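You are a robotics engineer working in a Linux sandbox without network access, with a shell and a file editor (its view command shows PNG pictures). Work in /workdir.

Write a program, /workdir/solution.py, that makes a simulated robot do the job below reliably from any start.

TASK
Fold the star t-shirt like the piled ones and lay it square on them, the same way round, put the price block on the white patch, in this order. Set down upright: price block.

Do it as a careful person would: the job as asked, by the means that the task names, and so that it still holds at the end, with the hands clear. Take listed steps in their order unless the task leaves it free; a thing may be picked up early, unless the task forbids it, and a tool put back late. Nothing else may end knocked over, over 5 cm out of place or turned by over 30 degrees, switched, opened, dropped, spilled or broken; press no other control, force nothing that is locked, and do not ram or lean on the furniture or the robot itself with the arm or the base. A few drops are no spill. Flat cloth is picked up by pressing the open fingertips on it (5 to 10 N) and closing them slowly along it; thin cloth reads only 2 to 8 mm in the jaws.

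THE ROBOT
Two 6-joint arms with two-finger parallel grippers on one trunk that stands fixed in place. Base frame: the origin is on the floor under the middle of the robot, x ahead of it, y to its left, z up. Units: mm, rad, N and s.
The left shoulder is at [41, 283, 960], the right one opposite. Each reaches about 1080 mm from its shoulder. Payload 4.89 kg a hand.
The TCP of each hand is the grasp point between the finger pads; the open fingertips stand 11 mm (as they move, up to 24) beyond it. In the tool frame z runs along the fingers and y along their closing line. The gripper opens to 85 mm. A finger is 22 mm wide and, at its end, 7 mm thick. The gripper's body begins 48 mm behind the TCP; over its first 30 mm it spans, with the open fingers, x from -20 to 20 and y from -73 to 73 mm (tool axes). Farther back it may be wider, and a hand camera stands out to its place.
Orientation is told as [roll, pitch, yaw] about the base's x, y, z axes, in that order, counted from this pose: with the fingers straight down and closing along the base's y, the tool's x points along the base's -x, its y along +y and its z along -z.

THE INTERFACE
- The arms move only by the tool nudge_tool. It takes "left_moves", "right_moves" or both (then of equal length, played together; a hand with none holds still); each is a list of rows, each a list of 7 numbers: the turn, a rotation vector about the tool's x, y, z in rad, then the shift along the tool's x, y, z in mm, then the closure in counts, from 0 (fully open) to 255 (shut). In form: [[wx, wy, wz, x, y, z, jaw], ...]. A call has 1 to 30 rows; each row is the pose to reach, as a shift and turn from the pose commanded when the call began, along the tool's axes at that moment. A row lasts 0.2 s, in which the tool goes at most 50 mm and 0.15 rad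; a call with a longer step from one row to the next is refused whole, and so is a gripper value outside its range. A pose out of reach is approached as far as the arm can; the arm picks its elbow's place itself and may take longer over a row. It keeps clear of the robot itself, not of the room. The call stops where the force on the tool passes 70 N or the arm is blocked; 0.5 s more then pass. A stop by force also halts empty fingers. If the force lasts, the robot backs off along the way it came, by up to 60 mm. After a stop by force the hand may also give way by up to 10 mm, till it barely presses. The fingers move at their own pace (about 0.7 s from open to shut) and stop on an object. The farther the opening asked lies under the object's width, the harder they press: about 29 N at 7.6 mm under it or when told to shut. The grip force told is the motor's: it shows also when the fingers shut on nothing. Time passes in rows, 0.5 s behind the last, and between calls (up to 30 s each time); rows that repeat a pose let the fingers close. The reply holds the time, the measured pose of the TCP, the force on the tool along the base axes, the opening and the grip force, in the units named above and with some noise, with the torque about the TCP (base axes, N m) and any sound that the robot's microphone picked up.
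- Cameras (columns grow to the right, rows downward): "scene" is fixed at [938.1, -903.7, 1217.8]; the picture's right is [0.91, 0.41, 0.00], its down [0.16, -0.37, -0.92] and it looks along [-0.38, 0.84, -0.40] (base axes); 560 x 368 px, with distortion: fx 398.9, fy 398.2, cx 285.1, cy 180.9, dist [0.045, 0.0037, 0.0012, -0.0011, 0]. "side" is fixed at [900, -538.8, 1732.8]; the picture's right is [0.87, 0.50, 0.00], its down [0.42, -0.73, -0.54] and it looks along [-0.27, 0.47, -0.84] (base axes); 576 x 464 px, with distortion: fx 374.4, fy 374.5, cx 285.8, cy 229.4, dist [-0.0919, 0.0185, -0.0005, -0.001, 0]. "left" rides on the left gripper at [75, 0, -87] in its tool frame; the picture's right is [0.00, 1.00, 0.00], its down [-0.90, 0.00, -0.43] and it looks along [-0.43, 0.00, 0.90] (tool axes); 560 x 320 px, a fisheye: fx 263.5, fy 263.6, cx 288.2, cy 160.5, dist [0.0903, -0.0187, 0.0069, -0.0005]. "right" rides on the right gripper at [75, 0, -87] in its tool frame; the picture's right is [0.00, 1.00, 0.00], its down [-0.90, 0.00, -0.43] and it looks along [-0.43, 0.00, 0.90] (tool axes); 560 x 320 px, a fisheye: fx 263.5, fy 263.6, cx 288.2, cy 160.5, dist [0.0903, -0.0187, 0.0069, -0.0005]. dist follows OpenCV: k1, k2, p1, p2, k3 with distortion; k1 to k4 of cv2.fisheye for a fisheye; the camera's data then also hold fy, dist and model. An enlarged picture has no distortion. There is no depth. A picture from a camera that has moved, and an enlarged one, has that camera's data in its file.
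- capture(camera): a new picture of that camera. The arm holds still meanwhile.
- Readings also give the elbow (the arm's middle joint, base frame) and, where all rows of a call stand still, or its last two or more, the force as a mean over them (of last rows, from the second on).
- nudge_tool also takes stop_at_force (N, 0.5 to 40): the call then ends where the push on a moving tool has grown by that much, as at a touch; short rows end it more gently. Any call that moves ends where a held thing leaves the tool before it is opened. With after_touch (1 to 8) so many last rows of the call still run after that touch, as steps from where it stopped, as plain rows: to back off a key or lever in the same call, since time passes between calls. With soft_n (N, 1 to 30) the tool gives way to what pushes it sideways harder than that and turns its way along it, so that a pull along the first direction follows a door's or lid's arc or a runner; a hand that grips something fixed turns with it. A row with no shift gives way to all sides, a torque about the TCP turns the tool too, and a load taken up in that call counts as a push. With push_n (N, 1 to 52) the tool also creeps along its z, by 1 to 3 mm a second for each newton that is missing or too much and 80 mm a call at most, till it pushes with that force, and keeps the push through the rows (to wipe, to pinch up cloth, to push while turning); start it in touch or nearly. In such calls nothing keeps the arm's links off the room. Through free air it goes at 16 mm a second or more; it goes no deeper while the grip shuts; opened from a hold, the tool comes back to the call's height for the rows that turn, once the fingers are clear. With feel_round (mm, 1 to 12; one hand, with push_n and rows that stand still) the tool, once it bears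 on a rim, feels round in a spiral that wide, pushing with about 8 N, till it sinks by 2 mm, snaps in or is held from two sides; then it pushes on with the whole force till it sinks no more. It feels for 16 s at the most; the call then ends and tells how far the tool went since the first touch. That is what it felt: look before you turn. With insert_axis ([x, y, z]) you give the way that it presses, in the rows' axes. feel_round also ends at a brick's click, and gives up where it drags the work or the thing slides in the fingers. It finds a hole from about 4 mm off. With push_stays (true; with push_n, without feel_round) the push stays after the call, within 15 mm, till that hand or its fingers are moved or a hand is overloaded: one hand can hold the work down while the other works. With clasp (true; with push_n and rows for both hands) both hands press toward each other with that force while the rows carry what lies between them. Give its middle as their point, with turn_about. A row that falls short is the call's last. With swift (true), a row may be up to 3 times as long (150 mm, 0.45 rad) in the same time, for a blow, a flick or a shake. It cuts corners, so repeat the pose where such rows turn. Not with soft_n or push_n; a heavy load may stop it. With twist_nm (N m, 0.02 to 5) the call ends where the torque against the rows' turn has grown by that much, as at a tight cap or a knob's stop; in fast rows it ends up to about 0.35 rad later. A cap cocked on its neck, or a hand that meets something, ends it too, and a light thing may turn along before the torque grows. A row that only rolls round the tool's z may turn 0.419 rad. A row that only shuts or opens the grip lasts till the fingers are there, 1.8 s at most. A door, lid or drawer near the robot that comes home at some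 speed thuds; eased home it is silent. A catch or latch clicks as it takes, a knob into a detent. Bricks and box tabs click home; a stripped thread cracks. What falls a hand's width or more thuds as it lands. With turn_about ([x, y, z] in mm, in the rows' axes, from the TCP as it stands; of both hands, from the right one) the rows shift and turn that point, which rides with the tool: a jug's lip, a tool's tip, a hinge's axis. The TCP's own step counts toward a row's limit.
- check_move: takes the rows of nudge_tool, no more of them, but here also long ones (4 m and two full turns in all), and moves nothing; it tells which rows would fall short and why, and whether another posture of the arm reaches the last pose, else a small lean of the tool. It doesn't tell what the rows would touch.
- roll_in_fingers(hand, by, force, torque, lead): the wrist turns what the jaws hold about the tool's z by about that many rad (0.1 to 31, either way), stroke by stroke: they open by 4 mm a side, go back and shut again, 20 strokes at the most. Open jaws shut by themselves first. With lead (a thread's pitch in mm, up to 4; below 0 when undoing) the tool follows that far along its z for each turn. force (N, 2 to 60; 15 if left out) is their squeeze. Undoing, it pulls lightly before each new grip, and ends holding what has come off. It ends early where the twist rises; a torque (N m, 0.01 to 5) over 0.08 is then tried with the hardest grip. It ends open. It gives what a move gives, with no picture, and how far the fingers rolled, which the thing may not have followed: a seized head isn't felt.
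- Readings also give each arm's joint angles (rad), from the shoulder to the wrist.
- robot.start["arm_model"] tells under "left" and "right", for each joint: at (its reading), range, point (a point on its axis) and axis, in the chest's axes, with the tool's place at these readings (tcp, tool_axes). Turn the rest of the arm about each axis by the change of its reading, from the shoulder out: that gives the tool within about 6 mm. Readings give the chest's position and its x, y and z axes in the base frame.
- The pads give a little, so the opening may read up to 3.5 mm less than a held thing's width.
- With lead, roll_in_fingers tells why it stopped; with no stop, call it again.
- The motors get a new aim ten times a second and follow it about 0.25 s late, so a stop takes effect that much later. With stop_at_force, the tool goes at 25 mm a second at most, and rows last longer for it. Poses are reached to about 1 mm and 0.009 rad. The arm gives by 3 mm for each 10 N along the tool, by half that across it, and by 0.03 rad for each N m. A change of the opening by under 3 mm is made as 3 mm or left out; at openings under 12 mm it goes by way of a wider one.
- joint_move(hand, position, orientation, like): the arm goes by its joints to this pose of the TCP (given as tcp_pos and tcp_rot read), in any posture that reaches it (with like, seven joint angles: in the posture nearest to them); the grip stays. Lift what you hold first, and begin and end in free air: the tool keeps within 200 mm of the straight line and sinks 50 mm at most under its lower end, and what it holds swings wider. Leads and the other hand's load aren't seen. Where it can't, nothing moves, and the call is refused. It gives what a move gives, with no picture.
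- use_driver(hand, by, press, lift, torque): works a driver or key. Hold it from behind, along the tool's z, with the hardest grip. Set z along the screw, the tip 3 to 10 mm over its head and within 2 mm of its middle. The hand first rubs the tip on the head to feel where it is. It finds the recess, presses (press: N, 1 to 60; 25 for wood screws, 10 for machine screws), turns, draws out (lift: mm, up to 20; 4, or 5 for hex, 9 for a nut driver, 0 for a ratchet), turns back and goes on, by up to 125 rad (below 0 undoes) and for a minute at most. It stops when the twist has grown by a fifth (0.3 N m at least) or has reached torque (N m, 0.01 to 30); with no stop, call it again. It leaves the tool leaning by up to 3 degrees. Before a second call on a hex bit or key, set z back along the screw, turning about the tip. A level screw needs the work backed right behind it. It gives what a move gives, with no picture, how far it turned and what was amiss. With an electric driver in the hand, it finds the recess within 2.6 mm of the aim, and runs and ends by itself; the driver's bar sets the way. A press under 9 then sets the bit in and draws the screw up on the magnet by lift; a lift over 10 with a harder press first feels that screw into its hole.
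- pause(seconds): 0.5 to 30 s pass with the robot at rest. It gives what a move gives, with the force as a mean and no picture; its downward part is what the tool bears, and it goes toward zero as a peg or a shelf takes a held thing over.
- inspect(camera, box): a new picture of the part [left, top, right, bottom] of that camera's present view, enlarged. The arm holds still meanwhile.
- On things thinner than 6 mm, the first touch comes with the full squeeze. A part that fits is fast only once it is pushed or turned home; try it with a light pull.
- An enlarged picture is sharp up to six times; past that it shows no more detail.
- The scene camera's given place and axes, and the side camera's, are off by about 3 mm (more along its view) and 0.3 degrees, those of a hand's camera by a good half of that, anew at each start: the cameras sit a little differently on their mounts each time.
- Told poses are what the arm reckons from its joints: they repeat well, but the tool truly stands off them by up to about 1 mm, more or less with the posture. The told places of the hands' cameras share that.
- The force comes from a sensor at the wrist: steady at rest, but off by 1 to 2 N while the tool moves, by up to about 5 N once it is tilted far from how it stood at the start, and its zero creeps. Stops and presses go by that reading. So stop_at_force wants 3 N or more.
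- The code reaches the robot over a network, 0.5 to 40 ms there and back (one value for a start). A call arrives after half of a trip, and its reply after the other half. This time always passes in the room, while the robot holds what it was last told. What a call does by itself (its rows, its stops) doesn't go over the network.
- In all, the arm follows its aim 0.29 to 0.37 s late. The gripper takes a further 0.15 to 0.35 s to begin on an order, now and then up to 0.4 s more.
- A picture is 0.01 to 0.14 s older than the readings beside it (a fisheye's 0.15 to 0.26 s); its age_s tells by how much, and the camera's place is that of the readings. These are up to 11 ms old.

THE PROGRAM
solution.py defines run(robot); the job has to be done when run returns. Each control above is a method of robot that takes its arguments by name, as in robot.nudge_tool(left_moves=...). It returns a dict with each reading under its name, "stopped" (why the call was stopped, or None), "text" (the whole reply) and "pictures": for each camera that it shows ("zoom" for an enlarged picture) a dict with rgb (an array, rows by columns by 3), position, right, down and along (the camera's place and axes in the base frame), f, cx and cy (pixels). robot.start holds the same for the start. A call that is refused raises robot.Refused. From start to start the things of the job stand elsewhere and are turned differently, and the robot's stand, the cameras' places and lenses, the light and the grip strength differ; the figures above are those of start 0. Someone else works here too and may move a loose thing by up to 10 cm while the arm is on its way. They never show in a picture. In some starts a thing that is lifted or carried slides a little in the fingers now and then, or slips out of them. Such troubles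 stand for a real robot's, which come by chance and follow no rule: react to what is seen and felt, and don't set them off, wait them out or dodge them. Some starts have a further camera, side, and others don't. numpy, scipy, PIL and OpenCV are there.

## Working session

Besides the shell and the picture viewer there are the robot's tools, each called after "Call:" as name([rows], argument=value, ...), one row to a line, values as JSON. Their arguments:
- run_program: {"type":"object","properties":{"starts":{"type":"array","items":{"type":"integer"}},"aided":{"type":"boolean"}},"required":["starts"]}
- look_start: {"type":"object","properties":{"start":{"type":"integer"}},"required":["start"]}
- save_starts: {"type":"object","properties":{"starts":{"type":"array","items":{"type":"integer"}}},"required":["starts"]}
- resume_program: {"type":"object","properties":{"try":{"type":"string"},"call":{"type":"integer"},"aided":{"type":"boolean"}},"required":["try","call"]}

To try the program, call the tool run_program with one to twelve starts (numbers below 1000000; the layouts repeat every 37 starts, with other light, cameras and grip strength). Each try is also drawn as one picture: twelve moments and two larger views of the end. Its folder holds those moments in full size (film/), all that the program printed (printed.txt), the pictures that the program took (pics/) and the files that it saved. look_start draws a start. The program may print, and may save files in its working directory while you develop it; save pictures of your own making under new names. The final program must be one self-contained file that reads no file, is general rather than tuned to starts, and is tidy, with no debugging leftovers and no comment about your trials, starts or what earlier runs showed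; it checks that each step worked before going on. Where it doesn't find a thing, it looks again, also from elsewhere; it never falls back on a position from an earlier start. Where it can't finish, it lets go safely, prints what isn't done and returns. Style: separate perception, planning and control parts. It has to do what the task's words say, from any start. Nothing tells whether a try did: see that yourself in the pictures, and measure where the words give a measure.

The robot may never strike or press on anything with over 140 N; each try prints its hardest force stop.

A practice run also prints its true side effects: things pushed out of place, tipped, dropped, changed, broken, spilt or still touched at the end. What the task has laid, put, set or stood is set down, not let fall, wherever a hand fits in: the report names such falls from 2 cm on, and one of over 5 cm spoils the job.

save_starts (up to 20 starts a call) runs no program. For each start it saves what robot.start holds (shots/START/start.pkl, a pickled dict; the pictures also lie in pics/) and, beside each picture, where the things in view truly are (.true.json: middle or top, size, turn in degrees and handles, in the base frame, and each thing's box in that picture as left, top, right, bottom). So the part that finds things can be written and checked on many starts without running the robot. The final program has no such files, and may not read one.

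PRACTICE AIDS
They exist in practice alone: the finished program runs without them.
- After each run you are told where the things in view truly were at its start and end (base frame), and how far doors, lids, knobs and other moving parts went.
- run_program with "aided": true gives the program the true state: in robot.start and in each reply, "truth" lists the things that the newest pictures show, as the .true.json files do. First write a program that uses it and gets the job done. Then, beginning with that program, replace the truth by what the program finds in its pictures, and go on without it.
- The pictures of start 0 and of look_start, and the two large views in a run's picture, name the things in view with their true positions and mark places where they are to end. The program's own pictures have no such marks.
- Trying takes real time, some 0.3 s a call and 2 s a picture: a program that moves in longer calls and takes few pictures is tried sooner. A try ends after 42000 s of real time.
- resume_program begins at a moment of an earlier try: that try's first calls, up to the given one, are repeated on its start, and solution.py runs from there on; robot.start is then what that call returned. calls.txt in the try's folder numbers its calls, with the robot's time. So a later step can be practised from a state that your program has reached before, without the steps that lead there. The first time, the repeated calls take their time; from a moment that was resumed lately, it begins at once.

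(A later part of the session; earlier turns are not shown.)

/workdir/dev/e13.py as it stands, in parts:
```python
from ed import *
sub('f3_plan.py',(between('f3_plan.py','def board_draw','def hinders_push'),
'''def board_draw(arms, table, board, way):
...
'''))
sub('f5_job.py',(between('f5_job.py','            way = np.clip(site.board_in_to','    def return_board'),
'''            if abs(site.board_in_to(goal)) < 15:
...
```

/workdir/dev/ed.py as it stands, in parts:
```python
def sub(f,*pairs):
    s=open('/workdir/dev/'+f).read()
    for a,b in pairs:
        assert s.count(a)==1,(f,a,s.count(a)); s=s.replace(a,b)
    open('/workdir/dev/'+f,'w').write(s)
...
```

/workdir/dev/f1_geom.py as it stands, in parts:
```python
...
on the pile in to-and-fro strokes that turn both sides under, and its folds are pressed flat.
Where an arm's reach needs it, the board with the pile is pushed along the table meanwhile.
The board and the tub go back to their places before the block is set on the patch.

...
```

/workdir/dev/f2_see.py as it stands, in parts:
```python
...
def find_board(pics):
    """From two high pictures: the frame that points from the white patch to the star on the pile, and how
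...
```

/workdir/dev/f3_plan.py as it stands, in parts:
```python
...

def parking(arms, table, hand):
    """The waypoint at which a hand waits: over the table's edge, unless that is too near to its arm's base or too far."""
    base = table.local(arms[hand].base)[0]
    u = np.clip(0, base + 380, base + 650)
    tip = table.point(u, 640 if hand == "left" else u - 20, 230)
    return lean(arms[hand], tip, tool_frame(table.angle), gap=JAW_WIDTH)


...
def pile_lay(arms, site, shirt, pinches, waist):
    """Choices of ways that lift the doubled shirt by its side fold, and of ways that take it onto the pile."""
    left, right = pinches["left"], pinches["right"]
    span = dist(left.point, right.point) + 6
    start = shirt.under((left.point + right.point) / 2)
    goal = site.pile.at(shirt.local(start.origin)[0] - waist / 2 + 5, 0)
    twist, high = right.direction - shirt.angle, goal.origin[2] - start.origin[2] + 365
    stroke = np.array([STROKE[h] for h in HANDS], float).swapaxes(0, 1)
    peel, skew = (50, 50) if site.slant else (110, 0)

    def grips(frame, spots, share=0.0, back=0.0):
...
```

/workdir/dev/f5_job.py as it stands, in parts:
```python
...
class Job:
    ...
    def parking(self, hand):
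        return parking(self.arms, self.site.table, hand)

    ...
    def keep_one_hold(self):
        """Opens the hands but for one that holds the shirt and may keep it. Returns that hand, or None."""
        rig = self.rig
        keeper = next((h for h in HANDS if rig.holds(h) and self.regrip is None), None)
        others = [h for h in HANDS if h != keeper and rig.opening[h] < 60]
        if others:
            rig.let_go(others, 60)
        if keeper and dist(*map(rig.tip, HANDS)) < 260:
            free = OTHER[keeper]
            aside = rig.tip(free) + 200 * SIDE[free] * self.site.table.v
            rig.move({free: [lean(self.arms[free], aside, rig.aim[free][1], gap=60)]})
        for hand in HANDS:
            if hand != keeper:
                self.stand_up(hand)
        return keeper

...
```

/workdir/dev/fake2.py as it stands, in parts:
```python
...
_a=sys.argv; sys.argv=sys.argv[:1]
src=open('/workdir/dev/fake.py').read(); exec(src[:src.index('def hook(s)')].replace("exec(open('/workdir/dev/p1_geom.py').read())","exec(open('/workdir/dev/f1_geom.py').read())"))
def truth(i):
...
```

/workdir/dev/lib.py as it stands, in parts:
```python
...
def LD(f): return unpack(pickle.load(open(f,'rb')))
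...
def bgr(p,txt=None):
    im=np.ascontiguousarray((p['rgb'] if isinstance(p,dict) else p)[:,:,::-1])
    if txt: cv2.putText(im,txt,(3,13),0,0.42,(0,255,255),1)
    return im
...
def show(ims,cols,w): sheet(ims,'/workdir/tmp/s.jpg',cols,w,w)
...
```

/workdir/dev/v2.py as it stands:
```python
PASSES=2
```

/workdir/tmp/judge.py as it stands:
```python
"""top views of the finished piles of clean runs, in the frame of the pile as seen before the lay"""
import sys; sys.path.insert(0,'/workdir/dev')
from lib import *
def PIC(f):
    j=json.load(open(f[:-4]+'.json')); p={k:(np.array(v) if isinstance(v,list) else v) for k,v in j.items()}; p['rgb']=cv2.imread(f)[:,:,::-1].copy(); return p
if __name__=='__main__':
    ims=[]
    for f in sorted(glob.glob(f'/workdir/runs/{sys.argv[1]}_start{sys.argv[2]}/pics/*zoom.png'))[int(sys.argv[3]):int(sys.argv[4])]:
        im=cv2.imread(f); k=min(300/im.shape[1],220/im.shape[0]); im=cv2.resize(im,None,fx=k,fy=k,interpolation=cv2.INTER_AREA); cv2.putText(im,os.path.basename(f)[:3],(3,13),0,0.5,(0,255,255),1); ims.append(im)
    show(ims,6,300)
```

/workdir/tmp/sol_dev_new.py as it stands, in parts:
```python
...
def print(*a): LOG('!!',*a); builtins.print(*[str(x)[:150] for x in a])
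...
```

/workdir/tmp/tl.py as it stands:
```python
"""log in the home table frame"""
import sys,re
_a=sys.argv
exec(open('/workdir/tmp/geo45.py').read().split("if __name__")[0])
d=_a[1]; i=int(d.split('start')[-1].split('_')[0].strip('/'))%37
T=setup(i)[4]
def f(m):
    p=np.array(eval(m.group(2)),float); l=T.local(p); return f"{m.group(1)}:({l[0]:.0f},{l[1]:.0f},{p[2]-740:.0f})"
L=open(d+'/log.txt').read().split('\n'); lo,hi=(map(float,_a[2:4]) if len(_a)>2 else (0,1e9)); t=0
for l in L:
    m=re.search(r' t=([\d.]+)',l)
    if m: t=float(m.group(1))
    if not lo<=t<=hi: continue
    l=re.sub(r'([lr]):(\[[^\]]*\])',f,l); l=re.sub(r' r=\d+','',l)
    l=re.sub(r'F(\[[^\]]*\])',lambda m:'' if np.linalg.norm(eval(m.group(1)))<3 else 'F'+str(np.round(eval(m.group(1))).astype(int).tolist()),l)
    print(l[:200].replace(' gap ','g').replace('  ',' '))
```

```bash
cd /workdir; cut -c1-110 tmp/fake_all.txt; for s in 4078 4115 4152 4189 4226 4065 4102; do echo $s; grep -h "PILED\|half waist\|^!!\|short\|^TIP\|^fit" runs/054_start$s/log.txt | cut -c1-170; done; python3 - <<'E'
import sys; sys.path.insert(0,'/workdir/dev')
from lib import *
import glob,os,re
ims=[]
for s in (4078,4115,4152,4189,4226,4102):
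    fs=sorted(glob.glob(f'/workdir/runs/054_start{s}/d/*'))
    for tag,k in (('double_up',0),('lay_on_pile',1),('smooth',0)):
        l=[x for x in fs if tag in x]
        if len(l)<=k: l=[x for x in fs if 'lay_flat' in x]; k=-1
        d=LD(l[k]); im=d['pic']['rgb']
        ims.append(bgr(cv2.resize(im,(300,int(300*im.shape[0]/im.shape[1]))),f'{s} {tag}'))
show(ims,6,280)
for f in sorted(glob.glob('/workdir/runs/05[34]*/log.txt')):
    st=''
    for l in open(f):
        if l.startswith('=='): st=l.split()[1]
        if l.startswith('   t='):
            F=[eval(x) for x in re.findall(r'F(\[.*?\])',l)]
            if any((a[0]**2+a[1]**2)**.5>11 or abs(a[2])>22 for a in F): print(f[14:30],st,l[:150].strip())
E
```

```text
0 t 223.0 cpu 5 bad 0 [] ["{'right': 0.2}", "{'left': 0.0, 'right': 0.0}", 'fold [186.0, 440.0] 0.0', "{'left'
1 t 262.6 cpu 8 bad 1 [(194.4, 'near', 13)] ["{'right': 0.2}", "{'left': 0.4, 'right': 0.2}", 'fold [186.0, 52
2 t 223.5 cpu 5 bad 0 [] ["{'right': 0.2}", "{'left': 0.0, 'right': 0.0}", 'fold [186.0, 440.0] 0.0', "{'left'
3 t 245.7 cpu 6 bad 0 [] ["{'right': 0.14}", "{'left': 0.0, 'right': 0.0}", 'fold [186.0, 440.0] 0.0', 'push 6
4 t 246.0 cpu 6 bad 5 [(154.7, 'near', 13), (163.6, 'near', 13), (172.5, 'near', 13)] ["{'right': 0.2}", "{'le
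5 t 222.2 cpu 6 bad 1 [(161.7, 'near', 14)] ["{'right': 0.28}", "{'left': 0.05, 'right': 0.05}", 'fold [186.0,
6 t 222.7 cpu 5 bad 0 [] ["{'right': 0.14}", "{'left': 0.0, 'right': 0.0}", 'fold [186.0, 440.0] 0.0', "{'left
7 t 223.0 cpu 5 bad 0 [] ["{'right': 0.28}", "{'left': 0.0, 'right': 0.1}", 'fold [186.0, 440.0] 0.0', "{'left
8 t 313.2 cpu 13 bad 6 [(139.2, 'near', 14), (174.2, 'near', 14), (205.0, 'near', 13)] ['push -150 0.2 l 76.0'
9 t 222.3 cpu 6 bad 3 [(137.2, 'near', 10), (144.9, 'near', 10), (153.8, 'near', 10)] ["{'right': 0.0}", "{'le
10 t 220.9 cpu 4 bad 0 [] ["{'right': 0.14}", "{'left': 0.0, 'right': 0.0}", 'fold [186.0, 440.0] 0.0', "{'lef
11 t 224.5 cpu 4 bad 0 [] ["{'right': 0.14}", "{'left': 0.0, 'right': 0.0}", 'fold [186.0, 440.0] 0.0', "{'lef
12 t 266.4 cpu 7 bad 1 [(138.2, 'near', 15)] ['push -150 0.2 l 76.0', "{'right': 0.33}", "{'left': 0.3, 'right
13 t 219.9 cpu 5 bad 2 [(103.6, 'near', 13), (160.1, 'near', 12)] ["{'right': 0.28}", "{'left': 0.1, 'right': 
14 t 264.0 cpu 8 bad 0 [] ["{'right': 0.2}", "{'left': 0.42, 'right': 0.24}", 'fold [186.0, 520.0] 0.0', 'push
15 t 249.4 cpu 6 bad 2 [(175.0, 'near', 5), (177.8, 'near', 11)] ["{'right': 0.2}", "{'left': 0.1, 'right': 0.
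16 t 223.5 cpu 5 bad 0 [] ["{'right': 0.14}", "{'left': 0.0, 'right': 0.0}", 'fold [186.0, 440.0] 0.0', "{'lef
17 t 223.9 cpu 5 bad 0 [] ["{'right': 0.28}", "{'left': 0.0, 'right': 0.05}", 'fold [186.0, 440.0] 0.0', "{'le
18 t 273.5 cpu 9 bad 0 [] ['push -100 0.6 l 76.0', "{'right': 0.34}", "{'left': 0.42, 'right': 0.32}", 'fold [
19 t 222.7 cpu 6 bad 2 [(108.7, 'near', 14), (111.8, 'near', 14)] ["{'right': 0.34}", "{'left': 0.05, 'right':
20 t 243.4 cpu 7 bad 5 [(153.9, 'near', 11), (162.8, 'near', 11), (171.7, 'near', 11)] ["{'right': 0.2}", "{'l
21 t 263.3 cpu 7 bad 1 [(194.0, 'near', 4)] ["{'right': 0.14}", "{'left': 0.1, 'right': 0.0}", 'fold [186.0, 5
22 t 245.0 cpu 6 bad 2 [(105.2, 'near', 15), (174.2, 'near', 14)] ["{'right': 0.2}", "{'left': 0.1, 'right': 0
23 t 225.1 cpu 4 bad 0 [] ["{'right': 0.14}", "{'left': 0.0, 'right': 0.0}", 'fold [186.0, 440.0] 0.0', "{'lef
24 t 263.0 cpu 7 bad 1 [(194.6, 'near', -1)] ["{'right': 0.2}", "{'left': 0.1, 'right': 0.0}", 'fold [186.0, 4
25 t 223.5 cpu 5 bad 0 [] ["{'right': 0.14}", "{'left': 0.0, 'right': 0.0}", 'fold [186.0, 440.0] 0.0', "{'lef
26 t 247.3 cpu 6 bad 1 [(175.0, 'near', 4)] ["{'right': 0.2}", "{'left': 0.1, 'right': 0.0}", 'fold [186.0, 44
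27 t 223.3 cpu 5 bad 0 [] ["{'right': 0.14}", "{'left': 0.0, 'right': 0.0}", 'fold [186.0, 440.0] 0.0', "{'lef
28 t 227.7 cpu 5 bad 2 [(101.8, 'near', 10), (109.0, 'near', 12)] ["{'right': 0.28}", "{'left': 0.3, 'right': 
29 t 243.8 cpu 8 bad 0 [] ["{'right': 0.28}", "{'left': 0.39, 'right': 0.24}", 'fold [186.0, 480.0] 0.0', 'pus
30 t 264.6 cpu 6 bad 0 [] ["{'right': 0.07}", "{'left': 0.0, 'right': 0.0}", 'fold [186.0, 440.0] 0.0', 'push 
31 t 221.7 cpu 5 bad 0 [] ["{'right': 0.07}", "{'left': 0.0, 'right': 0.0}", 'fold [186.0, 440.0] 0.0', "{'lef
32 t 310.7 cpu 10 bad 10 [(137.8, 'near', 14), (168.9, 'near', 13), (172.0, 'near', 11)] ['push -150 0.2 l 76.
33 t 222.7 cpu 5 bad 0 [] ["{'right': 0.14}", "{'left': 0.0, 'right': 0.0}", 'fold [186.0, 440.0] 0.0', "{'lef
34 t 242.6 cpu 8 bad 0 [] ["{'right': 0.28}", "{'left': 0.42, 'right': 0.28}", 'fold [186.0, 480.0] 0.0', 'pus
35 t 223.4 cpu 5 bad 0 [] ["{'right': 0.28}", "{'left': 0.0, 'right': 0.1}", 'fold [186.0, 440.0] 0.0', "{'lef
36 t 260.0 cpu 8 bad 0 [] ["{'right': 0.28}", "{'left': 0.39, 'right': 0.24}", 'fold [186.0, 480.0] 0.0', 'pus
4078
TIP 3 [-8.4, -16.8, -3.0] 265 [180.0, 81.0, 101.0, 255.0]
   t=149.8 r=527 n=5 l:[425, 515, 1175] F[1.8, -1.5, 0.5] gap 84.7 r:[726, 291, 1355] F[1.6, -1.3, -0.9] gap 2.1   out of reach, approached as far as the arm can: row 5 (
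TIP 1 [-1.0, -6.6, 3.0] 480 [308.6, 479.6, 459.6, -4.4]
fit 0.92 ([447, 411, 741], -115.7)
fit 0.68 ([263, 657, 741], 189.2)
half waist [-213.3, -26.4] top -2.06 end -26.36 b -157.73 210.68
PILED 17.08 star [-17.1, 0.7] -0.79 rim [-116.5, -93.5] [93.8, 103.0]
PILED truth [[-112, 96], [-101, -86], [89, -79], [101, 101]] None top 31.91 neck [84.1, 5.3] own [[84, 13], [92, -47], [2, 43], [11, -21]] pile [([8.0, 2.0], 0), ([18.0, 
4115
TIP 3 [-12.3, -15.9, -5.9] 257 [194.1, 93.1, 71.1, 244.1]
   t=156.0 r=611 n=5 l:[424, 516, 1175] F[0.2, -0.2, 0.3] gap 85.3 r:[730, 286, 1356] F[1.3, -0.4, -0.3] gap 2.4   out of reach, approached as far as the arm can: row 5 (
TIP 1 [-3.9, -3.6, 1.1] 474 [314.4, 469.4, 456.4, -9.6]
fit 0.93 ([455, 431, 740], -113.4)
fit 0.68 ([260, 674, 740], 190.9)
half waist [-215.6, -6.0] top -0.09 end -6.0 b -171.22 204.53
   t=277.3 r=2000 n=11 l:[711, 120, 831] F[2.3, 1.8, 1.3] gap 2.4 r:[827, 244, 830] F[0.3, -0.8, 0.0] gap 3.2  d out of reach, approached as far as the arm can: row 11 (r
PILED 18.64 star [1.1, 1.9] -5.94 rim [-118.0, -84.5] [114.0, 101.5]
PILED truth [[-71, 103], [-101, -69], [114, -70], [126, 70]] None top 41.12 neck [106.4, 10.1] own [[49, -39], [107, -52], [24, 29], [3, -5]] pile [([9.0, -1.0], -1), ([2
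4152
TIP 3 [-9.2, -16.7, -3.5] 258 [188.5, 82.5, 84.5, 250.5]
   t=149.0 r=538 n=5 l:[424, 517, 1175] F[2.0, 0.8, 0.0] gap 85.2 r:[725, 290, 1354] F[0.2, 0.1, 0.1] gap 2.4   out of reach, approached as far as the arm can: row 5 (row
TIP 1 [-8.4, -4.5, -0.5] 480 [314.8, 471.8, 453.8, -8.2]
fit 0.97 ([465, 422, 741], -110.4)
fit 0.71 ([256, 656, 741], 193.9)
half waist [-218.9, -20.4] top -2.36 end -20.43 b -189.93 223.78
PILED 12.19 star [-6.2, 0.4] 1.43 rim [-115.0, -90.5] [98.2, 103.0]
PILED truth [[-102, 99], [-98, -85], [102, -74], [87, 88]] None top 36.61 neck [92.2, 15.2] own [[23, -24], [86, -25], [10, 48], [-25, -8]] pile [([7.0, 1.0], -1), ([17.0
4189
!! The price block: the load slipped out of a hand.
TIP 3 [-11.9, -21.4, -5.1] 258 [192.9, 95.9, 94.9, 244.9]
   t=177.4 r=571 n=5 l:[424, 518, 1176] F[0.5, 0.5, -0.9] gap 85.3 r:[732, 291, 1354] F[-0.1, -1.0, -1.9] gap 2.3   out of reach, approached as far as the arm can: row 5 
TIP 1 [-4.3, -2.3, 1.9] 475 [315.5, 473.5, 454.5, -6.5]
fit 1.0 ([449, 409, 741], -108.2)
fit 0.72 ([234, 633, 741], 195.8)
half waist [-226.8, -34.4] top -1.23 end -34.43 b -183.0 204.82
PILED 41.59 star [-10.1, 3.5] 4.02 rim [-149.4, -92.0] [89.9, 100.0]
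PILED truth [[-139, 70], [-104, -90], [91, -83], [80, 105]] None top 33.69 neck [90.8, 16.5] own [[17, -30], [63, -23], [30, 25], [16, -32]] pile [([10.0, -1.0], -1), ([2
!! The shirt is taken up anew: it lies 42 mm off the pile.
TIP 2 [-74.1, -36.7, -10.1] 290 [130.9, 173.9, 271.9, 193.9]
TIP 2 [-84.7, -40.1, -14.1] 295 [130.9, 173.9, 271.9, 193.9]
TIP 2 [5.1, -14.7, -10.1] 289 [130.9, 173.9, 271.9, 193.9]
TIP 0 [12.7, -1.5, 2.9] 466 [464.9, 319.9, -7.1, 444.9]
TIP 2 [-4.3, -3.3, 5.9] 459 [17.9, 240.9, 463.9, 289.9]
TIP 2 [-6.2, 1.7, 3.9] 464 [17.9, 240.9, 465.9, 290.9]
TIP 2 [5.2, 0.8, 6.9] 459 [17.9, 240.9, 464.9, 290.9]
fit 0.72 ([454, 401, 741], -140.7)
fit 1.0 ([393, 707, 741], 163.5)
fit 0.53 ([823, 679, 741], 11.7)
!! The shirt is taken up anew: it does not hang by the right corners.
!! Not done: folding the shirt, as it did not come out right.
!! Not done: placing the price block, which comes after the shirt.
   check left hand would fall short: row 6 (row 6: the arm would meet the other arm; short by 36.0 mm and 0.0 rad; no clear posture reaches the last pose from here; it d
   check left hand would fall short: row 2 (row 2: the arm would meet the other arm; short by 36.0 mm and 0.0 rad; no clear posture reaches the last pose from here; it d
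4226
TIP 3 [-11.3, -14.6, -10.3] 260 [188.7, 89.7, 65.7, 243.7]
   t=154.3 r=537 n=5 l:[425, 517, 1175] F[-3.8, 1.6, -2.9] gap 85.2 r:[730, 286, 1356] F[3.2, -0.4, -2.0] gap 2.0   out of reach, approached as far as the arm can: row 5 
TIP 1 [-6.5, -2.4, 0.7] 485 [318.3, 481.3, 458.3, -14.7]
fit 0.98 ([461, 406, 741], -109.0)
fit 0.68 ([248, 631, 741], 195.8)
half waist [-211.8, -19.7] top 4.89 end -19.75 b -181.0 218.38
PILED 12.43 star [-12.4, 3.4] -1.7 rim [-116.5, -87.5] [103.8, 100.0]
PILED truth [[-79, 104], [-104, -82], [95, -87], [124, 80]] None top 30.56 neck [102.8, 11.5] own [[79, -24], [97, -82], [24, 30], [2, -21]] pile [([9.0, -0.0], 0), ([18.
4065
TIP 3 [-9.1, -22.5, -6.7] 276 [196.3, 101.3, 118.3, 259.3]
   t=150.7 r=518 n=5 l:[427, 470, 1176] F[0.2, 1.1, 1.1] gap 84.8 r:[714, 230, 1358] F[-1.3, 1.4, -1.0] gap 1.6   out of reach, approached as far as the arm can: row 5 (r
TIP 1 [-3.6, 7.5, 6.3] 483 [322.5, 485.5, 471.5, 1.5]
fit 0.72 ([480, 427, 740], -115.0)
fit 0.62 ([301, 658, 740], 190.5)
fit 0.39 ([759, 747, 740], 37.3)
!! The shirt is taken up anew: it does not hang by the right corners.
TIP 3 [-23.4, -13.3, -8.7] 274 [97.3, 195.3, 227.3, 257.3]
   t=227.4 r=1321 n=5 l:[426, 470, 1173] F[0.3, 0.8, 2.0] gap 85.2 r:[716, 229, 1369] F[-1.3, 1.7, -1.1] gap 2.0   out of reach, approached as far as the arm can: row 5 (
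TIP 2 [-12.6, 8.2, -4.7] 454 [302.0, 464.0, 449.0, -1.0]
fit 0.76 ([698, 520, 740], -34.5)
fit 0.85 ([357, 623, 740], 181.4)
fit 0.87 ([777, 724, 740], 29.1)
!! The shirt is taken up anew: it does not hang by the right corners.
!! Not done: folding the shirt, as it did not come out right.
!! Not done: placing the price block, which comes after the shirt.
4102
TIP 3 [-12.8, -12.6, -4.0] 269 [197.0, 101.0, 99.0, 258.0]
   t=153.1 r=552 n=5 l:[428, 470, 1175] F[-1.7, -0.4, 0.3] gap 85.2 r:[719, 232, 1357] F[0.5, 1.6, -1.6] gap 2.5   out of reach, approached as far as the arm can: row 5 (
TIP 1 [-3.4, 0.5, 3.0] 466 [308.7, 463.7, 450.7, -7.3]
fit 0.91 ([503, 418, 741], -110.8)
fit 0.69 ([296, 652, 741], 193.4)
half waist None top 12.13 end -5.88 b -179.78 200.36
!! The shirt is taken up anew: it is not evenly doubled.
TIP 0 [-47.0, -21.4, 2.0] 287 [284.0, 213.0, 167.0, 264.0]
   t=281.7 r=1933 n=5 l:[425, 469, 1173] F[-2.0, -0.6, 0.7] gap 85.2 r:[719, 230, 1365] F[0.3, 1.2, -2.1] gap 1.5   out of reach, approached as far as the arm can: row 5 
TIP 2 [-18.0, -40.8, -3.0] 450 [10.4, 221.4, 442.4, 315.4]
fit 0.68 ([427, 436, 741], 207.2)
fit 0.87 ([425, 737, 741], 153.5)
fit 0.37 ([663, 874, 741], 72.0)
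!! The shirt is taken up anew: it does not hang by the right corners.
!! Not done: folding the shirt, as it did not come out right.
!! Not done: placing the price block, which comes after the shirt.
054_start4115/lo draw_board t=97.2 r=127 n=10 r:[678, 189, 767] F[9.2, 10.2, 17.7] gap 64.0
```

View /workdir/tmp/s.jpg

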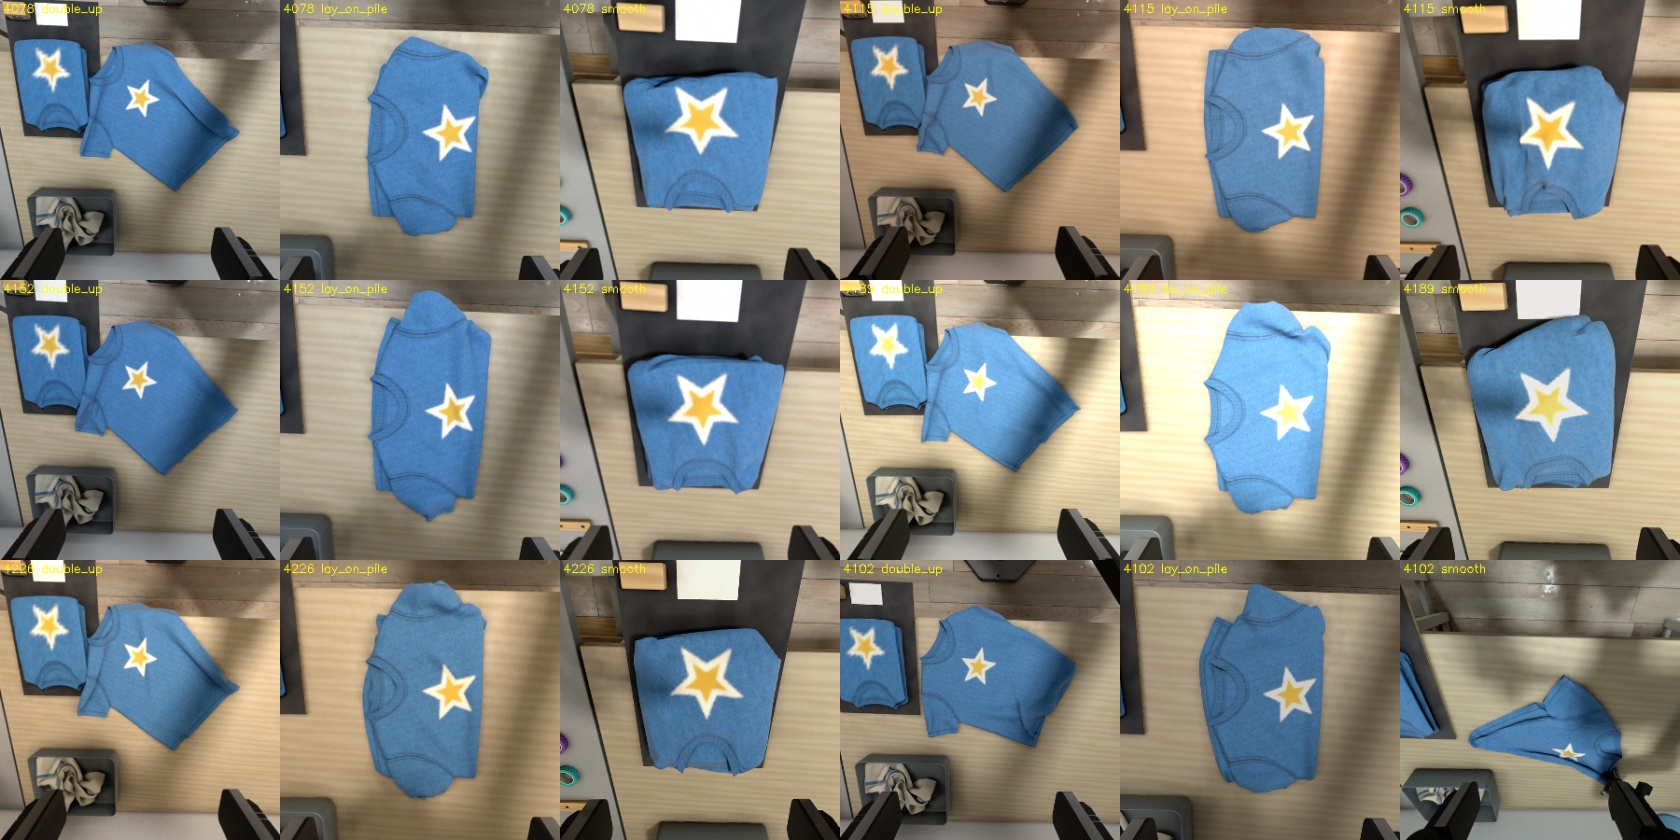

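```bash
cd /workdir; grep -c "Not done\|Traceback" tmp/fake_all.txt; for i in $(seq 0 36); do a=$(grep '^   t=' tmp/fake/x_start$i/log.txt | sed 's/ r=[0-9]*//; s/^   t=[0-9.]*//' | md5sum); b=$(grep '^   t=' tmp/fake_old/x_start$i/log.txt | sed 's/ r=[0-9]*//; s/^   t=[0-9.]*//'| md5sum); [ "$a" == "$b" ] || echo -n "$i "; done; echo; python3 tmp/tl.py runs/054_start4189 | cut -c1-160 | sed -n '/Not done: placing/,/== return_tub/p' | head -50; python3 tmp/tl.py runs/054_start4189 | cut -c1-140 | sed -n '/== place_block/,/== slide_board/p' | head -40
```

```text
0
1 2 3 4 5 6 7 8 9 10 11 12 13 14 15 16 17 18 19 20 21 22 23 24 25 26 27 28 29 30 31 33 34 35 36 
!! Not done: placing the price block, which comes after the shirt.
== put_down
  check left hand would fall short: row 6 (row 6: the arm would meet the other arm; short by 36.0 mm and 0.0 rad; no clear posture reaches the last pose from he
  t=505.2 n=5 l:(324,451,81) g60.8 
  check left hand would fall short: row 2 (row 2: the arm would meet the other arm; short by 36.0 mm and 0.0 rad; no clear posture reaches the last pose from he
== draw_board
  t=508.4 n=12 l:(134,496,240) g85.3 r:(-135,-156,32) g66.3 
  t=509.8 n=1 r:(-134,-155,17) g66.3 
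  t=514.0 n=2 r:(-48,-153,20) g66.3 
  t=516.9 n=8 r:(-50,-153,143) g80.3 
  t=518.7 n=4 l:(134,495,240) g85.3 r:(-14,-153,208) g85.3 
seek the white patch ([657, 163, 749], 45.4)
  t=520.7 n=5 l:(134,495,240) g85.3 r:(-64,-153,35) g66.3 
  t=522.0 n=1 r:(-64,-153,20) g66.3 
  t=525.8 n=2 r:(11,-151,20) g66.3 
  t=528.6 n=8 r:(8,-151,143) g80.3 
  t=530.1 n=4 l:(134,495,240) g85.3 r:(29,-150,207) g85.3 
seek the white patch ([696, 203, 749], 44.6)
== slide_board
  t=532.3 n=5 l:(134,495,240) g85.3 r:(73,-256,296) g85.3 
seek the price block ([749, 148, 741], 44.9)
  t=537.5 n=19 l:(190,-301,51) g76.4 r:(-183,-387,241) g85.3 
  t=540.0 n=1 l:(190,-301,16) g76.4 stopped in row 1 (left hand): the force on the tool changed by as much as was asked; the c 
  t=547.7 n=5 l:(201,-134,16) F[2, -3, 0]g76.4 
  t=549.6 n=1 l:(200,-148,18) g76.4 
  t=552.0 n=8 l:(200,-151,142) g76.4 
  t=556.0 n=16 l:(134,495,242) g85.3 r:(29,-1,207) g85.3 
seek the white patch ([597, 315, 749], 45.4)
== return_tub
== place_block
  t=45.9 n=10 l:(129,645,242) g84.8 r:(25,0,204) g85.3 
seek the white patch ([595, 315, 749], 46.3)
  t=48.2 n=6 l:(129,644,243) g85.3 r:(70,-105,296) g85.3 
seek the price block ([853, 213, 741], 23.2)
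  t=53.7 n=21 l:(167,-255,114) g55.9 r:(-187,-237,242) g85.3 
  t=55.0 n=2 l:(167,-255,56) g55.9 
  t=57.0 n=1 l:(167,-255,24) g55.9 
  t=58.8 n=5 l:(168,-255,28) g0.0 
  t=62.1 n=9 l:(168,-255,157) g56.7 
!! The price block: the load slipped out of a hand.
  t=67.2 n=21 l:(126,646,243) g83.7 r:(69,-104,295) g85.3 
seek the price block ([818, 264, 741], 26.0)
  t=72.6 n=20 l:(179,-195,118) g56.4 r:(-187,-237,242) g85.3 
  t=73.9 n=2 l:(180,-194,61) g56.4 
  t=76.0 n=1 l:(180,-194,28) g56.4 
  t=77.7 n=5 l:(180,-194,28) g26.0 
  t=81.0 n=13 l:(59,-78,60) g26.0 
  t=83.1 n=6 l:(60,-79,36) g26.0 stopped in row 6 (left hand): the force on the tool changed by as much as was asked; the c 
  t=86.3 n=9 l:(59,-78,164) g55.9 
  t=90.7 n=18 l:(127,647,242) g84.8 r:(70,-105,297) g85.3 
seek the price block ([649, 259, 741], 44.9)
== slide_board
```

```bash
cd /workdir/dev; cat > e14.py <<'E'
from ed import *
sub('f1_geom.py',('''Where an arm's reach needs it, the board with the pile is pushed along the table meanwhile.
''','''Where an arm's reach needs it, the board with the pile is pushed along the table meanwhile, or drawn
nearer as well, and the shirt is spread at a slant.
'''))
sub('f3_plan.py',('def parking(arms, table, hand):','def waiting_place(arms, table, hand):'),
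('''    """Choices of ways that lift the doubled shirt by its side fold, and of ways that take it onto the pile."""
''','''    """Choices of ways that lift the doubled shirt by its side fold, and of ways that take it onto the pile and up again."""
'''))
sub('f5_job.py',('return parking(self.arms, self.site.table, hand)','return waiting_place(self.arms, self.site.table, hand)'),
('''        """Opens the hands but for one that holds the shirt and may keep it. Returns that hand, or None."""
''','''        """Opens and frees the hands but for one that holds the shirt and may keep it. Returns that hand, or None."""
'''))
E
python3 e14.py; ./build.sh f1_geom.py f2_see.py f3_plan.py f4_rig.py f5_job.py z_dev.py v2.py; cd ..; python3 dev/fake2.py 8 12 1 | cut -c1-60,300-; cd dev; mkdir -p old12; cp f[1-5]_*.py old12/; ./build.sh f1_geom.py f2_see.py f3_plan.py f4_rig.py f5_job.py; cd ..; python3 -m pyflakes solution.py 2>&1 | head; python3 -c "import solution"; wc -l solution.py; awk 'length>130' solution.py | wc -l; grep -n "open(\|truth\|LOG\|SAVE\|import " solution.py; grep -l "the whole job" runs/0*/printed.txt | while read f; do echo $f $(head -1 $f | cut -c1-100); done; diff dev/old11/f3_plan.py dev/f3_plan.py | grep '^<' | cut -c1-150 | head -70
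```

```text
built
8 t 313.2 cpu 10 bad 6 [(139.2, 'near', 14), (174.2, 'near',draw right 70 0.1', 'draw right 57 0.1', 'push 150 0.15 l 76.0'] [] 
12 t 266.4 cpu 7 bad 1 [(138.2, 'near', 15)] ['push -150 0.2
1 t 262.6 cpu 8 bad 1 [(194.4, 'near', 13)] ["{'right': 0.2}
built
python3.13: No module named pyflakes
1636 solution.py
0
13:import cv2
14:import numpy as np
15:from scipy import ndimage, optimize
16:from scipy.spatial.transform import Rotation
runs/018_start3330/printed.txt Not done: the whole job, as the table is not to be felt.
runs/018_start3332/printed.txt Not done: the whole job, as the table is not to be felt.
runs/018_start3333/printed.txt Not done: the whole job, as the table is not to be felt.
runs/018_start3334/printed.txt Not done: the whole job, as the table is not to be felt.
runs/018_start3335/printed.txt Not done: the whole job, as the table is not to be felt.
runs/018_start3336/printed.txt Not done: the whole job, as the table is not to be felt.
runs/018_start3337/printed.txt Not done: the whole job, as the table is not to be felt.
runs/018_start3339/printed.txt Not done: the whole job, as the table is not to be felt.
runs/018_start3340/printed.txt Not done: the whole job, as the table is not to be felt.
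runs/018_start3341/printed.txt Not done: the whole job, as the table is not to be felt.
runs/018_start3344/printed.txt Not done: the whole job, as the table is not to be felt.
runs/018_start3351/printed.txt Not done: the whole job, as the table is not to be felt.
runs/022_start3432/printed.txt Not done: the whole job, as the table is not to be felt.
runs/023_start3444/printed.txt Not done: the whole job, as the pile and the white patch are not to be seen.
< def parking(arms, table, hand):
<     tip = table.point(0, 640 if hand == "left" else -20, 230)
< def way_through(arms, steps):
<     """Both hands' waypoints for steps of (grips, least lean)."""
<     return {h: [lean(arms[h], *grips[h], least) for grips, least in steps] for h in HANDS}
< def askew_lay(arms, table, place, width):
<     options = [(u, angle) for u in range(310, 200, -10) for angle in np.arange(wanted, -0.4, -0.05)]
<             return (way_through(arms, [(level, 0.8), (abreast(frame, -335, 355, width - 30), 0.4)]),
<                                        for along, z, least in ((-325, 290, 0.3), (-85, 70, 0.2), (0, 25, 0.2))]))
< def flat_lay(arms, table, grips, chest_up, covered):
<     rots = {"left": tool_frame(table.angle), "right": tool_frame(table.angle + np.pi / 2)}
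<     lane, width, held = table.at(0, 395), 368, dist(grips["left"][0], grips["right"][0]) - 4
<     raised = {h: (at_height(tip, table.origin[2] + 150), rot) for h, (tip, rot) in grips.items()}
<                               (abreast(lane, start, 400, width, rots), 0.6)])
<     lay = way_through(arms, [(abreast(lane, u, z, width, rots), least) for u, z, least in draw])
<             return turned_over(arms["left"], lane.point(u + 30, span / 2 - 16, z), table.angle + 2.0, tilt)
< def waist_pinches(table, shirt, rim):
<             "right": Pinch(shirt.point(waist, near, 3), direction, 32, apart=1)}
< def side_pinches(shirt, waist, shoulder=-26, tilt=0.3):
<             "right": Pinch(shirt.point(shoulder, SIDE_FOLD, 5), shirt.angle + 0.55, 42, drop=2.5, apart=-1)}
<         return abreast(frame, u, z, width, {h: tool_frame(frame.angle + np.pi / 2, pinches[h].tilt * tilted) for h in HANDS})
<             next_pinches = side_pinches(fold.at(SHIRT_LENGTH / 2, 15), -SHIRT_LENGTH / 2)
<     """Choices of ways that lift the doubled shirt by its side fold, and of ways that take it onto the pile."""
<         first, last, swing = start.point(0, 110), goal.point(0, stroke[0, 1, 0]), wrap(goal.angle - start.angle)
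<         steps = [grips(start.under(first + s * (last - first), s * swing), [(0, high)] * 2, s, back) for s in np.arange(1, 7) / 6]
<         return steps + [grips(goal, spots, 1.0, back) for spots in stroke]
<     rise = [grips(start, [spot] * 2) for spot in ((0, 90), (70, 220), (110, high - 30))]
<     """How far to the right the board has to go for the right arm to spread the shirt and to reach the pile's far end."""
<     for room in (0, 100, 150):
<         draw, waist = site.table.point(330, 205 - room), site.table.point(75, 390 - room)
<         collar = site.pile.point(92, STROKE["right"][1][0] - room)
<         if arm.radius(waist) < 1025 and max(arm.radius(draw), arm.radius(collar)) < FULL_REACH:
<             return room
< def block_grip(arm, block, near):
<     """The pose in which the fingers take the block across its width, with the hand's bearing near that one."""
<     direction = near + wrap(block.angle + np.pi / 2 - near, np.pi)
<     p, rot = block.point(0, 0, BLOCK_HEIGHT - 3), tool_frame(direction)
<     if not arm.reaches(p, rot):
<         raise Trouble("the price block is out of reach")
<     return p, rot
```

```bash
cd /workdir; ls runs/023_start3444 runs/023_start3444/pics runs/023_start3444/d 2>/dev/null | head -40; python3 - <<'E'
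import sys,glob; sys.path.insert(0,'/workdir/tmp')
from judge import *
fs=sorted(glob.glob('/workdir/runs/023_start3444/pics/*left.png')+glob.glob('/workdir/runs/023_start3444/pics/*right.png'))
print(fs)
ps=[PIC(f) for f in fs if '/000' not in f]
for k in range(0,len(ps),2): print(find_board(ps[k:k+2]))
show([bgr(p['rgb'],'') for p in ps[:4]],2,500)
E
sed -n 1,140p dev/f2_see.py
```

```text
runs/023_start3444:
calls.txt
d
film.png
log.txt
printed.txt
solution.py

runs/023_start3444/d:
001_board.pkl
002_board.pkl
003_board.pkl
[]


# --------------------------------------------------------------------------
# Perception
# --------------------------------------------------------------------------

BLUE, DEEP_BLUE = 0.15, 0.22


def project(pic, points):
    """Pixels (column, row) of points in a hand camera's picture, fisheye or enlarged."""
    d = np.asarray(points, float) - pic["position"]
    x, y, z = d @ pic["right"], d @ pic["down"], d @ pic["along"]
    if pic.get("model") == "fisheye":
        r = np.hypot(x, y) + 1e-9
        t = np.minimum(np.arctan2(r, z), 1.5)
        scale = t * np.polyval([*pic["dist"][::-1], 1], t**2) / r
    else:
        scale = 1 / np.maximum(z, 1e-3)
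    pixels = np.stack([pic["cx"] + pic["f"] * x * scale, pic["cy"] + pic.get("fy", pic["f"]) * y * scale], -1)
    return np.clip(pixels, -1e4, 1e4)


def ray(pic, pixel):
    """The direction through a pixel of a fisheye picture."""
    lens = np.array([[pic["f"], 0, pic["cx"]], [0, pic["fy"], pic["cy"]], [0, 0, 1]])
    x, y = cv2.fisheye.undistortPoints(np.array([[pixel]], float), lens, np.array(pic["dist"], float)).ravel()
    return unit(np.array([x, y, 1]) @ [pic["right"], pic["down"], pic["along"]])


def triangulate(pics, directions):
    """Where rays from the pictures' cameras meet, or None if they pass each other."""
    across = [np.eye(3) - np.outer(d, d) for d in directions]
    point = np.linalg.solve(sum(across), sum(m @ pic["position"] for m, pic in zip(across, pics)))
    miss = max(np.linalg.norm(m @ (point - pic["position"])) for m, pic in zip(across, pics))
    return point if miss < 15 else None


def blueness(rgb):
    rgb = cv2.GaussianBlur(rgb.astype(np.float32), (0, 0), 1.0)
    return (rgb[..., 2] - rgb[..., 0]) / (rgb[..., 2] + rgb[..., 0] + 20)


def largest(mask, structure=None):
    """The largest connected part of a mask."""
    labels, count = ndimage.label(mask, structure)
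    return labels == np.bincount(labels.ravel())[1:].argmax() + 1 if count else mask


def resample(line, step=3.0):
    """Evenly spaced points along a line of complex points."""
    run = np.r_[0, np.cumsum(np.abs(np.diff(line)))]
    at = np.arange(0, run[-1], step)
    return np.interp(at, run, line.real) + 1j * np.interp(at, run, line.imag)


def outline(first, last):
    """A stretch of the shirt's outline between two corners; those on its right side count below zero."""
    half = np.array([complex(*p) for p in HALF_OUTLINE])
    return resample(np.r_[half[:0:-1].conj(), half][HEM + first:HEM + last + 1])


def lower_outline():
    """The shirt's outline from its left side at the belly round the hem to its right side."""
    corner = complex(*HALF_OUTLINE[HEM - 1])
    return resample(np.array([corner + 170, corner, corner.conjugate(), corner.conjugate() + 170]))


class TopView:
    """A picture redrawn to scale at the height z of a frame; rows run along its u, columns along its v."""

    def __init__(self, pic, frame, u_range, v_range, z=0.0, step=1.5):
        self.frame, self.step = frame, step
        self.u, self.v = np.meshgrid(np.arange(*u_range, step), np.arange(*v_range, step), indexing="ij")
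        self.points = frame.point(self.u[..., None], self.v[..., None])
        pixels = project(pic, self.points + z * UP).astype(np.float32)
        self.rgb = cv2.remap(pic["rgb"], pixels[..., 0], pixels[..., 1], cv2.INTER_LINEAR)
        self.seen = ((pixels >= 0) & (pixels <= np.array(pic["rgb"].shape[1::-1]) - 1)).all(-1)

    def sample(self, image, points):
        """An image's values at complex points (u + iv)."""
        cells = [(points.real - self.u[0, 0]) / self.step, (points.imag - self.v[0, 0]) / self.step]
        return ndimage.map_coordinates(image, cells, order=1, mode="nearest")


class Silhouette:
    """The largest stretch of blue cloth in a top view, or in a part of it."""

    def __init__(self, view, within=True):
        blue = ndimage.binary_opening((blueness(view.rgb) > BLUE) & within, iterations=2)
        self.view, self.mask = view, ndimage.binary_fill_holes(largest(blue))
        self.area = self.mask.sum() * view.step**2
        inner, outer = (ndimage.distance_transform_edt(m) for m in (self.mask, ~self.mask))
        self.depth = ndimage.gaussian_filter(inner - outer, 0.8) * view.step

    def middle(self):
        return self.view.points[self.mask].mean(0)

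    def rim(self):
        """The boundary as complex points (u + iv), anticlockwise."""
        if self.area < 2000:
            raise Trouble("no shirt is in view")
        cells = cv2.findContours(self.mask.astype(np.uint8), cv2.RETR_EXTERNAL, cv2.CHAIN_APPROX_NONE)[0][0][:, 0]
        rim = ndimage.gaussian_filter1d((self.view.u + 1j * self.view.v)[cells[:, 1], cells[:, 0]], 1.5, mode="wrap")
        return resample(rim if np.sum((rim.conj() * np.roll(rim, -1)).imag) > 0 else rim[::-1])

    def rim_in(self, frame):
        rim = self.rim()[:, None]
        return frame.local(self.view.frame.point(rim.real, rim.imag))

    def fit(self, shape, about):
        """The frame near the bearing about in which a stretch of outline lies best on the rim, and the share that does."""
        rim, middle = self.rim(), shape.mean()
        stretches = rim[(np.arange(len(rim))[:, None] + np.arange(len(shape))) % len(rim)]
        centres = stretches.mean(1)

        def gaps(x):
            return self.view.sample(self.depth, x[0] + 1j * x[1] + np.exp(1j * x[2]) * (shape - middle))

        guesses = np.stack([centres.real, centres.imag, np.angle(stretches @ (shape - middle).conj())])
        cost = np.minimum(np.abs(gaps(guesses[..., None])), 15).mean(1)
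        swing = np.abs(wrap(self.view.frame.angle + guesses[2] - about))
        cost[swing > max(0.5, swing.min())] = np.inf
        lows = np.flatnonzero(np.isfinite(cost) & (cost == ndimage.minimum_filter1d(cost, 9, mode="wrap")))
        best = min((optimize.least_squares(gaps, guesses[:, i], loss="cauchy", f_scale=2.5, x_scale=[1, 1, 0.01])
                    for i in lows[np.argsort(cost[lows])[:5]]), key=lambda fit: fit.cost)
        u, v, angle = best.x
        origin = u + 1j * v - np.exp(1j * angle) * middle
        return self.view.frame.at(origin.real, origin.imag, angle), np.mean(np.abs(best.fun) < 5)


def find_star(view, about):
    """The shirt's frame as told by the star on its chest, near the bearing about, or None."""
    tint, cells = blueness(view.rgb), view.u + 1j * view.v
    printed = np.clip((DEEP_BLUE - tint) / 0.14, 0, 1)
    on_cloth = ndimage.uniform_filter(printed, int(130 / view.step)) < 0.55
    core = np.where(on_cloth, ndimage.gaussian_filter(tint, 6 / view.step), 1)
    yellow = np.clip(core.min() + 0.2 - tint, 0, None) * (np.abs(cells - cells.flat[core.argmin()]) < 25)
    if core.min() > 0 or not yellow.any():
        return NoneTraceback (most recent call last):
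  File "<stdin>", line 7, in <module>
  File "/workdir/dev/lib.py", line 23, in show
    def show(ims,cols,w): sheet(ims,'/workdir/tmp/s.jpg',cols,w,w)
                          ~~~~~^^^^^^^^^^^^^^^^^^^^^^^^^^^^^^^^^^^
  File "/workdir/dev/sheet.py", line 17, in sheet
    cv2.imwrite(out,np.vstack(rows))
                    ~~~~~~~~~^^^^^^
    return _nx.concatenate(arrs, 0, dtype=dtype, casting=casting)
           ~~~~~~~~~~~~~~~^^^^^^^^^^^^^^^^^^^^^^^^^^^^^^^^^^^^^^^
ValueError: need at least one array to concatenate
```

```bash
cd /workdir; python3 - <<'E'
import sys,glob; sys.path.insert(0,'/workdir/dev')
from lib import *
import solution as S
for f in sorted(glob.glob('/workdir/runs/023_start3444/d/*')):
    d=LD(f); print(S.find_board(d['pics']),[round(float((p['rgb'].min(-1)>250).mean()),2) for p in d['pics']])
E
for f in runs/03[3-9]_*/printed.txt runs/04*/printed.txt; do if grep -q "Not done" $f; then echo $f $(tail -1 $(dirname $f)/calls.txt) $(grep "Not done" $f | head -1 | cut -c1-110); fi; done
```

```text
None [0.0, 0.6]
None [0.0, 0.65]
None [0.0, 0.62]
runs/035_start93446/printed.txt 591 990.4 s nudge_tool Not done: folding the shirt, as it did not come out right.
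runs/037_start649257/printed.txt 584 1021.5 s nudge_tool Not done: folding the shirt, as it did not come out right.
runs/037_start680708/printed.txt 196 282.8 s nudge_tool Not done: placing the price block, as the price block does not come to stand in its place.
```

Call:
run_program(starts=[3444])

```text
start 3444: the program ran to its end; ended at 8 s after 9 calls; force stops 0; side effects: none; picture: runs/055_start3444/film.png
truly, at the start (base frame, mm): blue star t-shirt middle [885.0, 386.0, 778.0], its own corners (two of the hem, then the upper outer ends) [[817.0, 378.0, 746.0], [873.0, 384.0, 745.0], [924.0, 297.0, 745.0], [817.0, 461.0, 749.0]], the middle of its top edge [974.0, 392.0, 745.0], 20% lying open; price block middle [701.0, -462.0, 755.0], turned 96.0 degrees; white patch top [656.0, -275.0, 748.0], turned -88.0 degrees; black stall board middle [793.0, -270.0, 744.0], turned -88.0 degrees; folded blue t-shirt middle [828.0, -273.0, 779.0], turned -86.0 degrees; folded blue t-shirt middle [840.0, -267.0, 758.0], turned -89.0 degrees; white tub middle [879.0, 382.0, 780.0], turned -83.0 degrees
truly, at the end (base frame, mm): blue star t-shirt middle [885.0, 386.0, 778.0], its own corners (two of the hem, then the upper outer ends) [[817.0, 378.0, 746.0], [873.0, 384.0, 745.0], [924.0, 297.0, 745.0], [817.0, 461.0, 749.0]], the middle of its top edge [974.0, 392.0, 745.0], 20% lying open; price block middle [701.0, -462.0, 755.0], turned 96.0 degrees; white patch top [656.0, -275.0, 748.0], turned -88.0 degrees
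Not done: the whole job, as the pile and the white patch are not to be seen.
```

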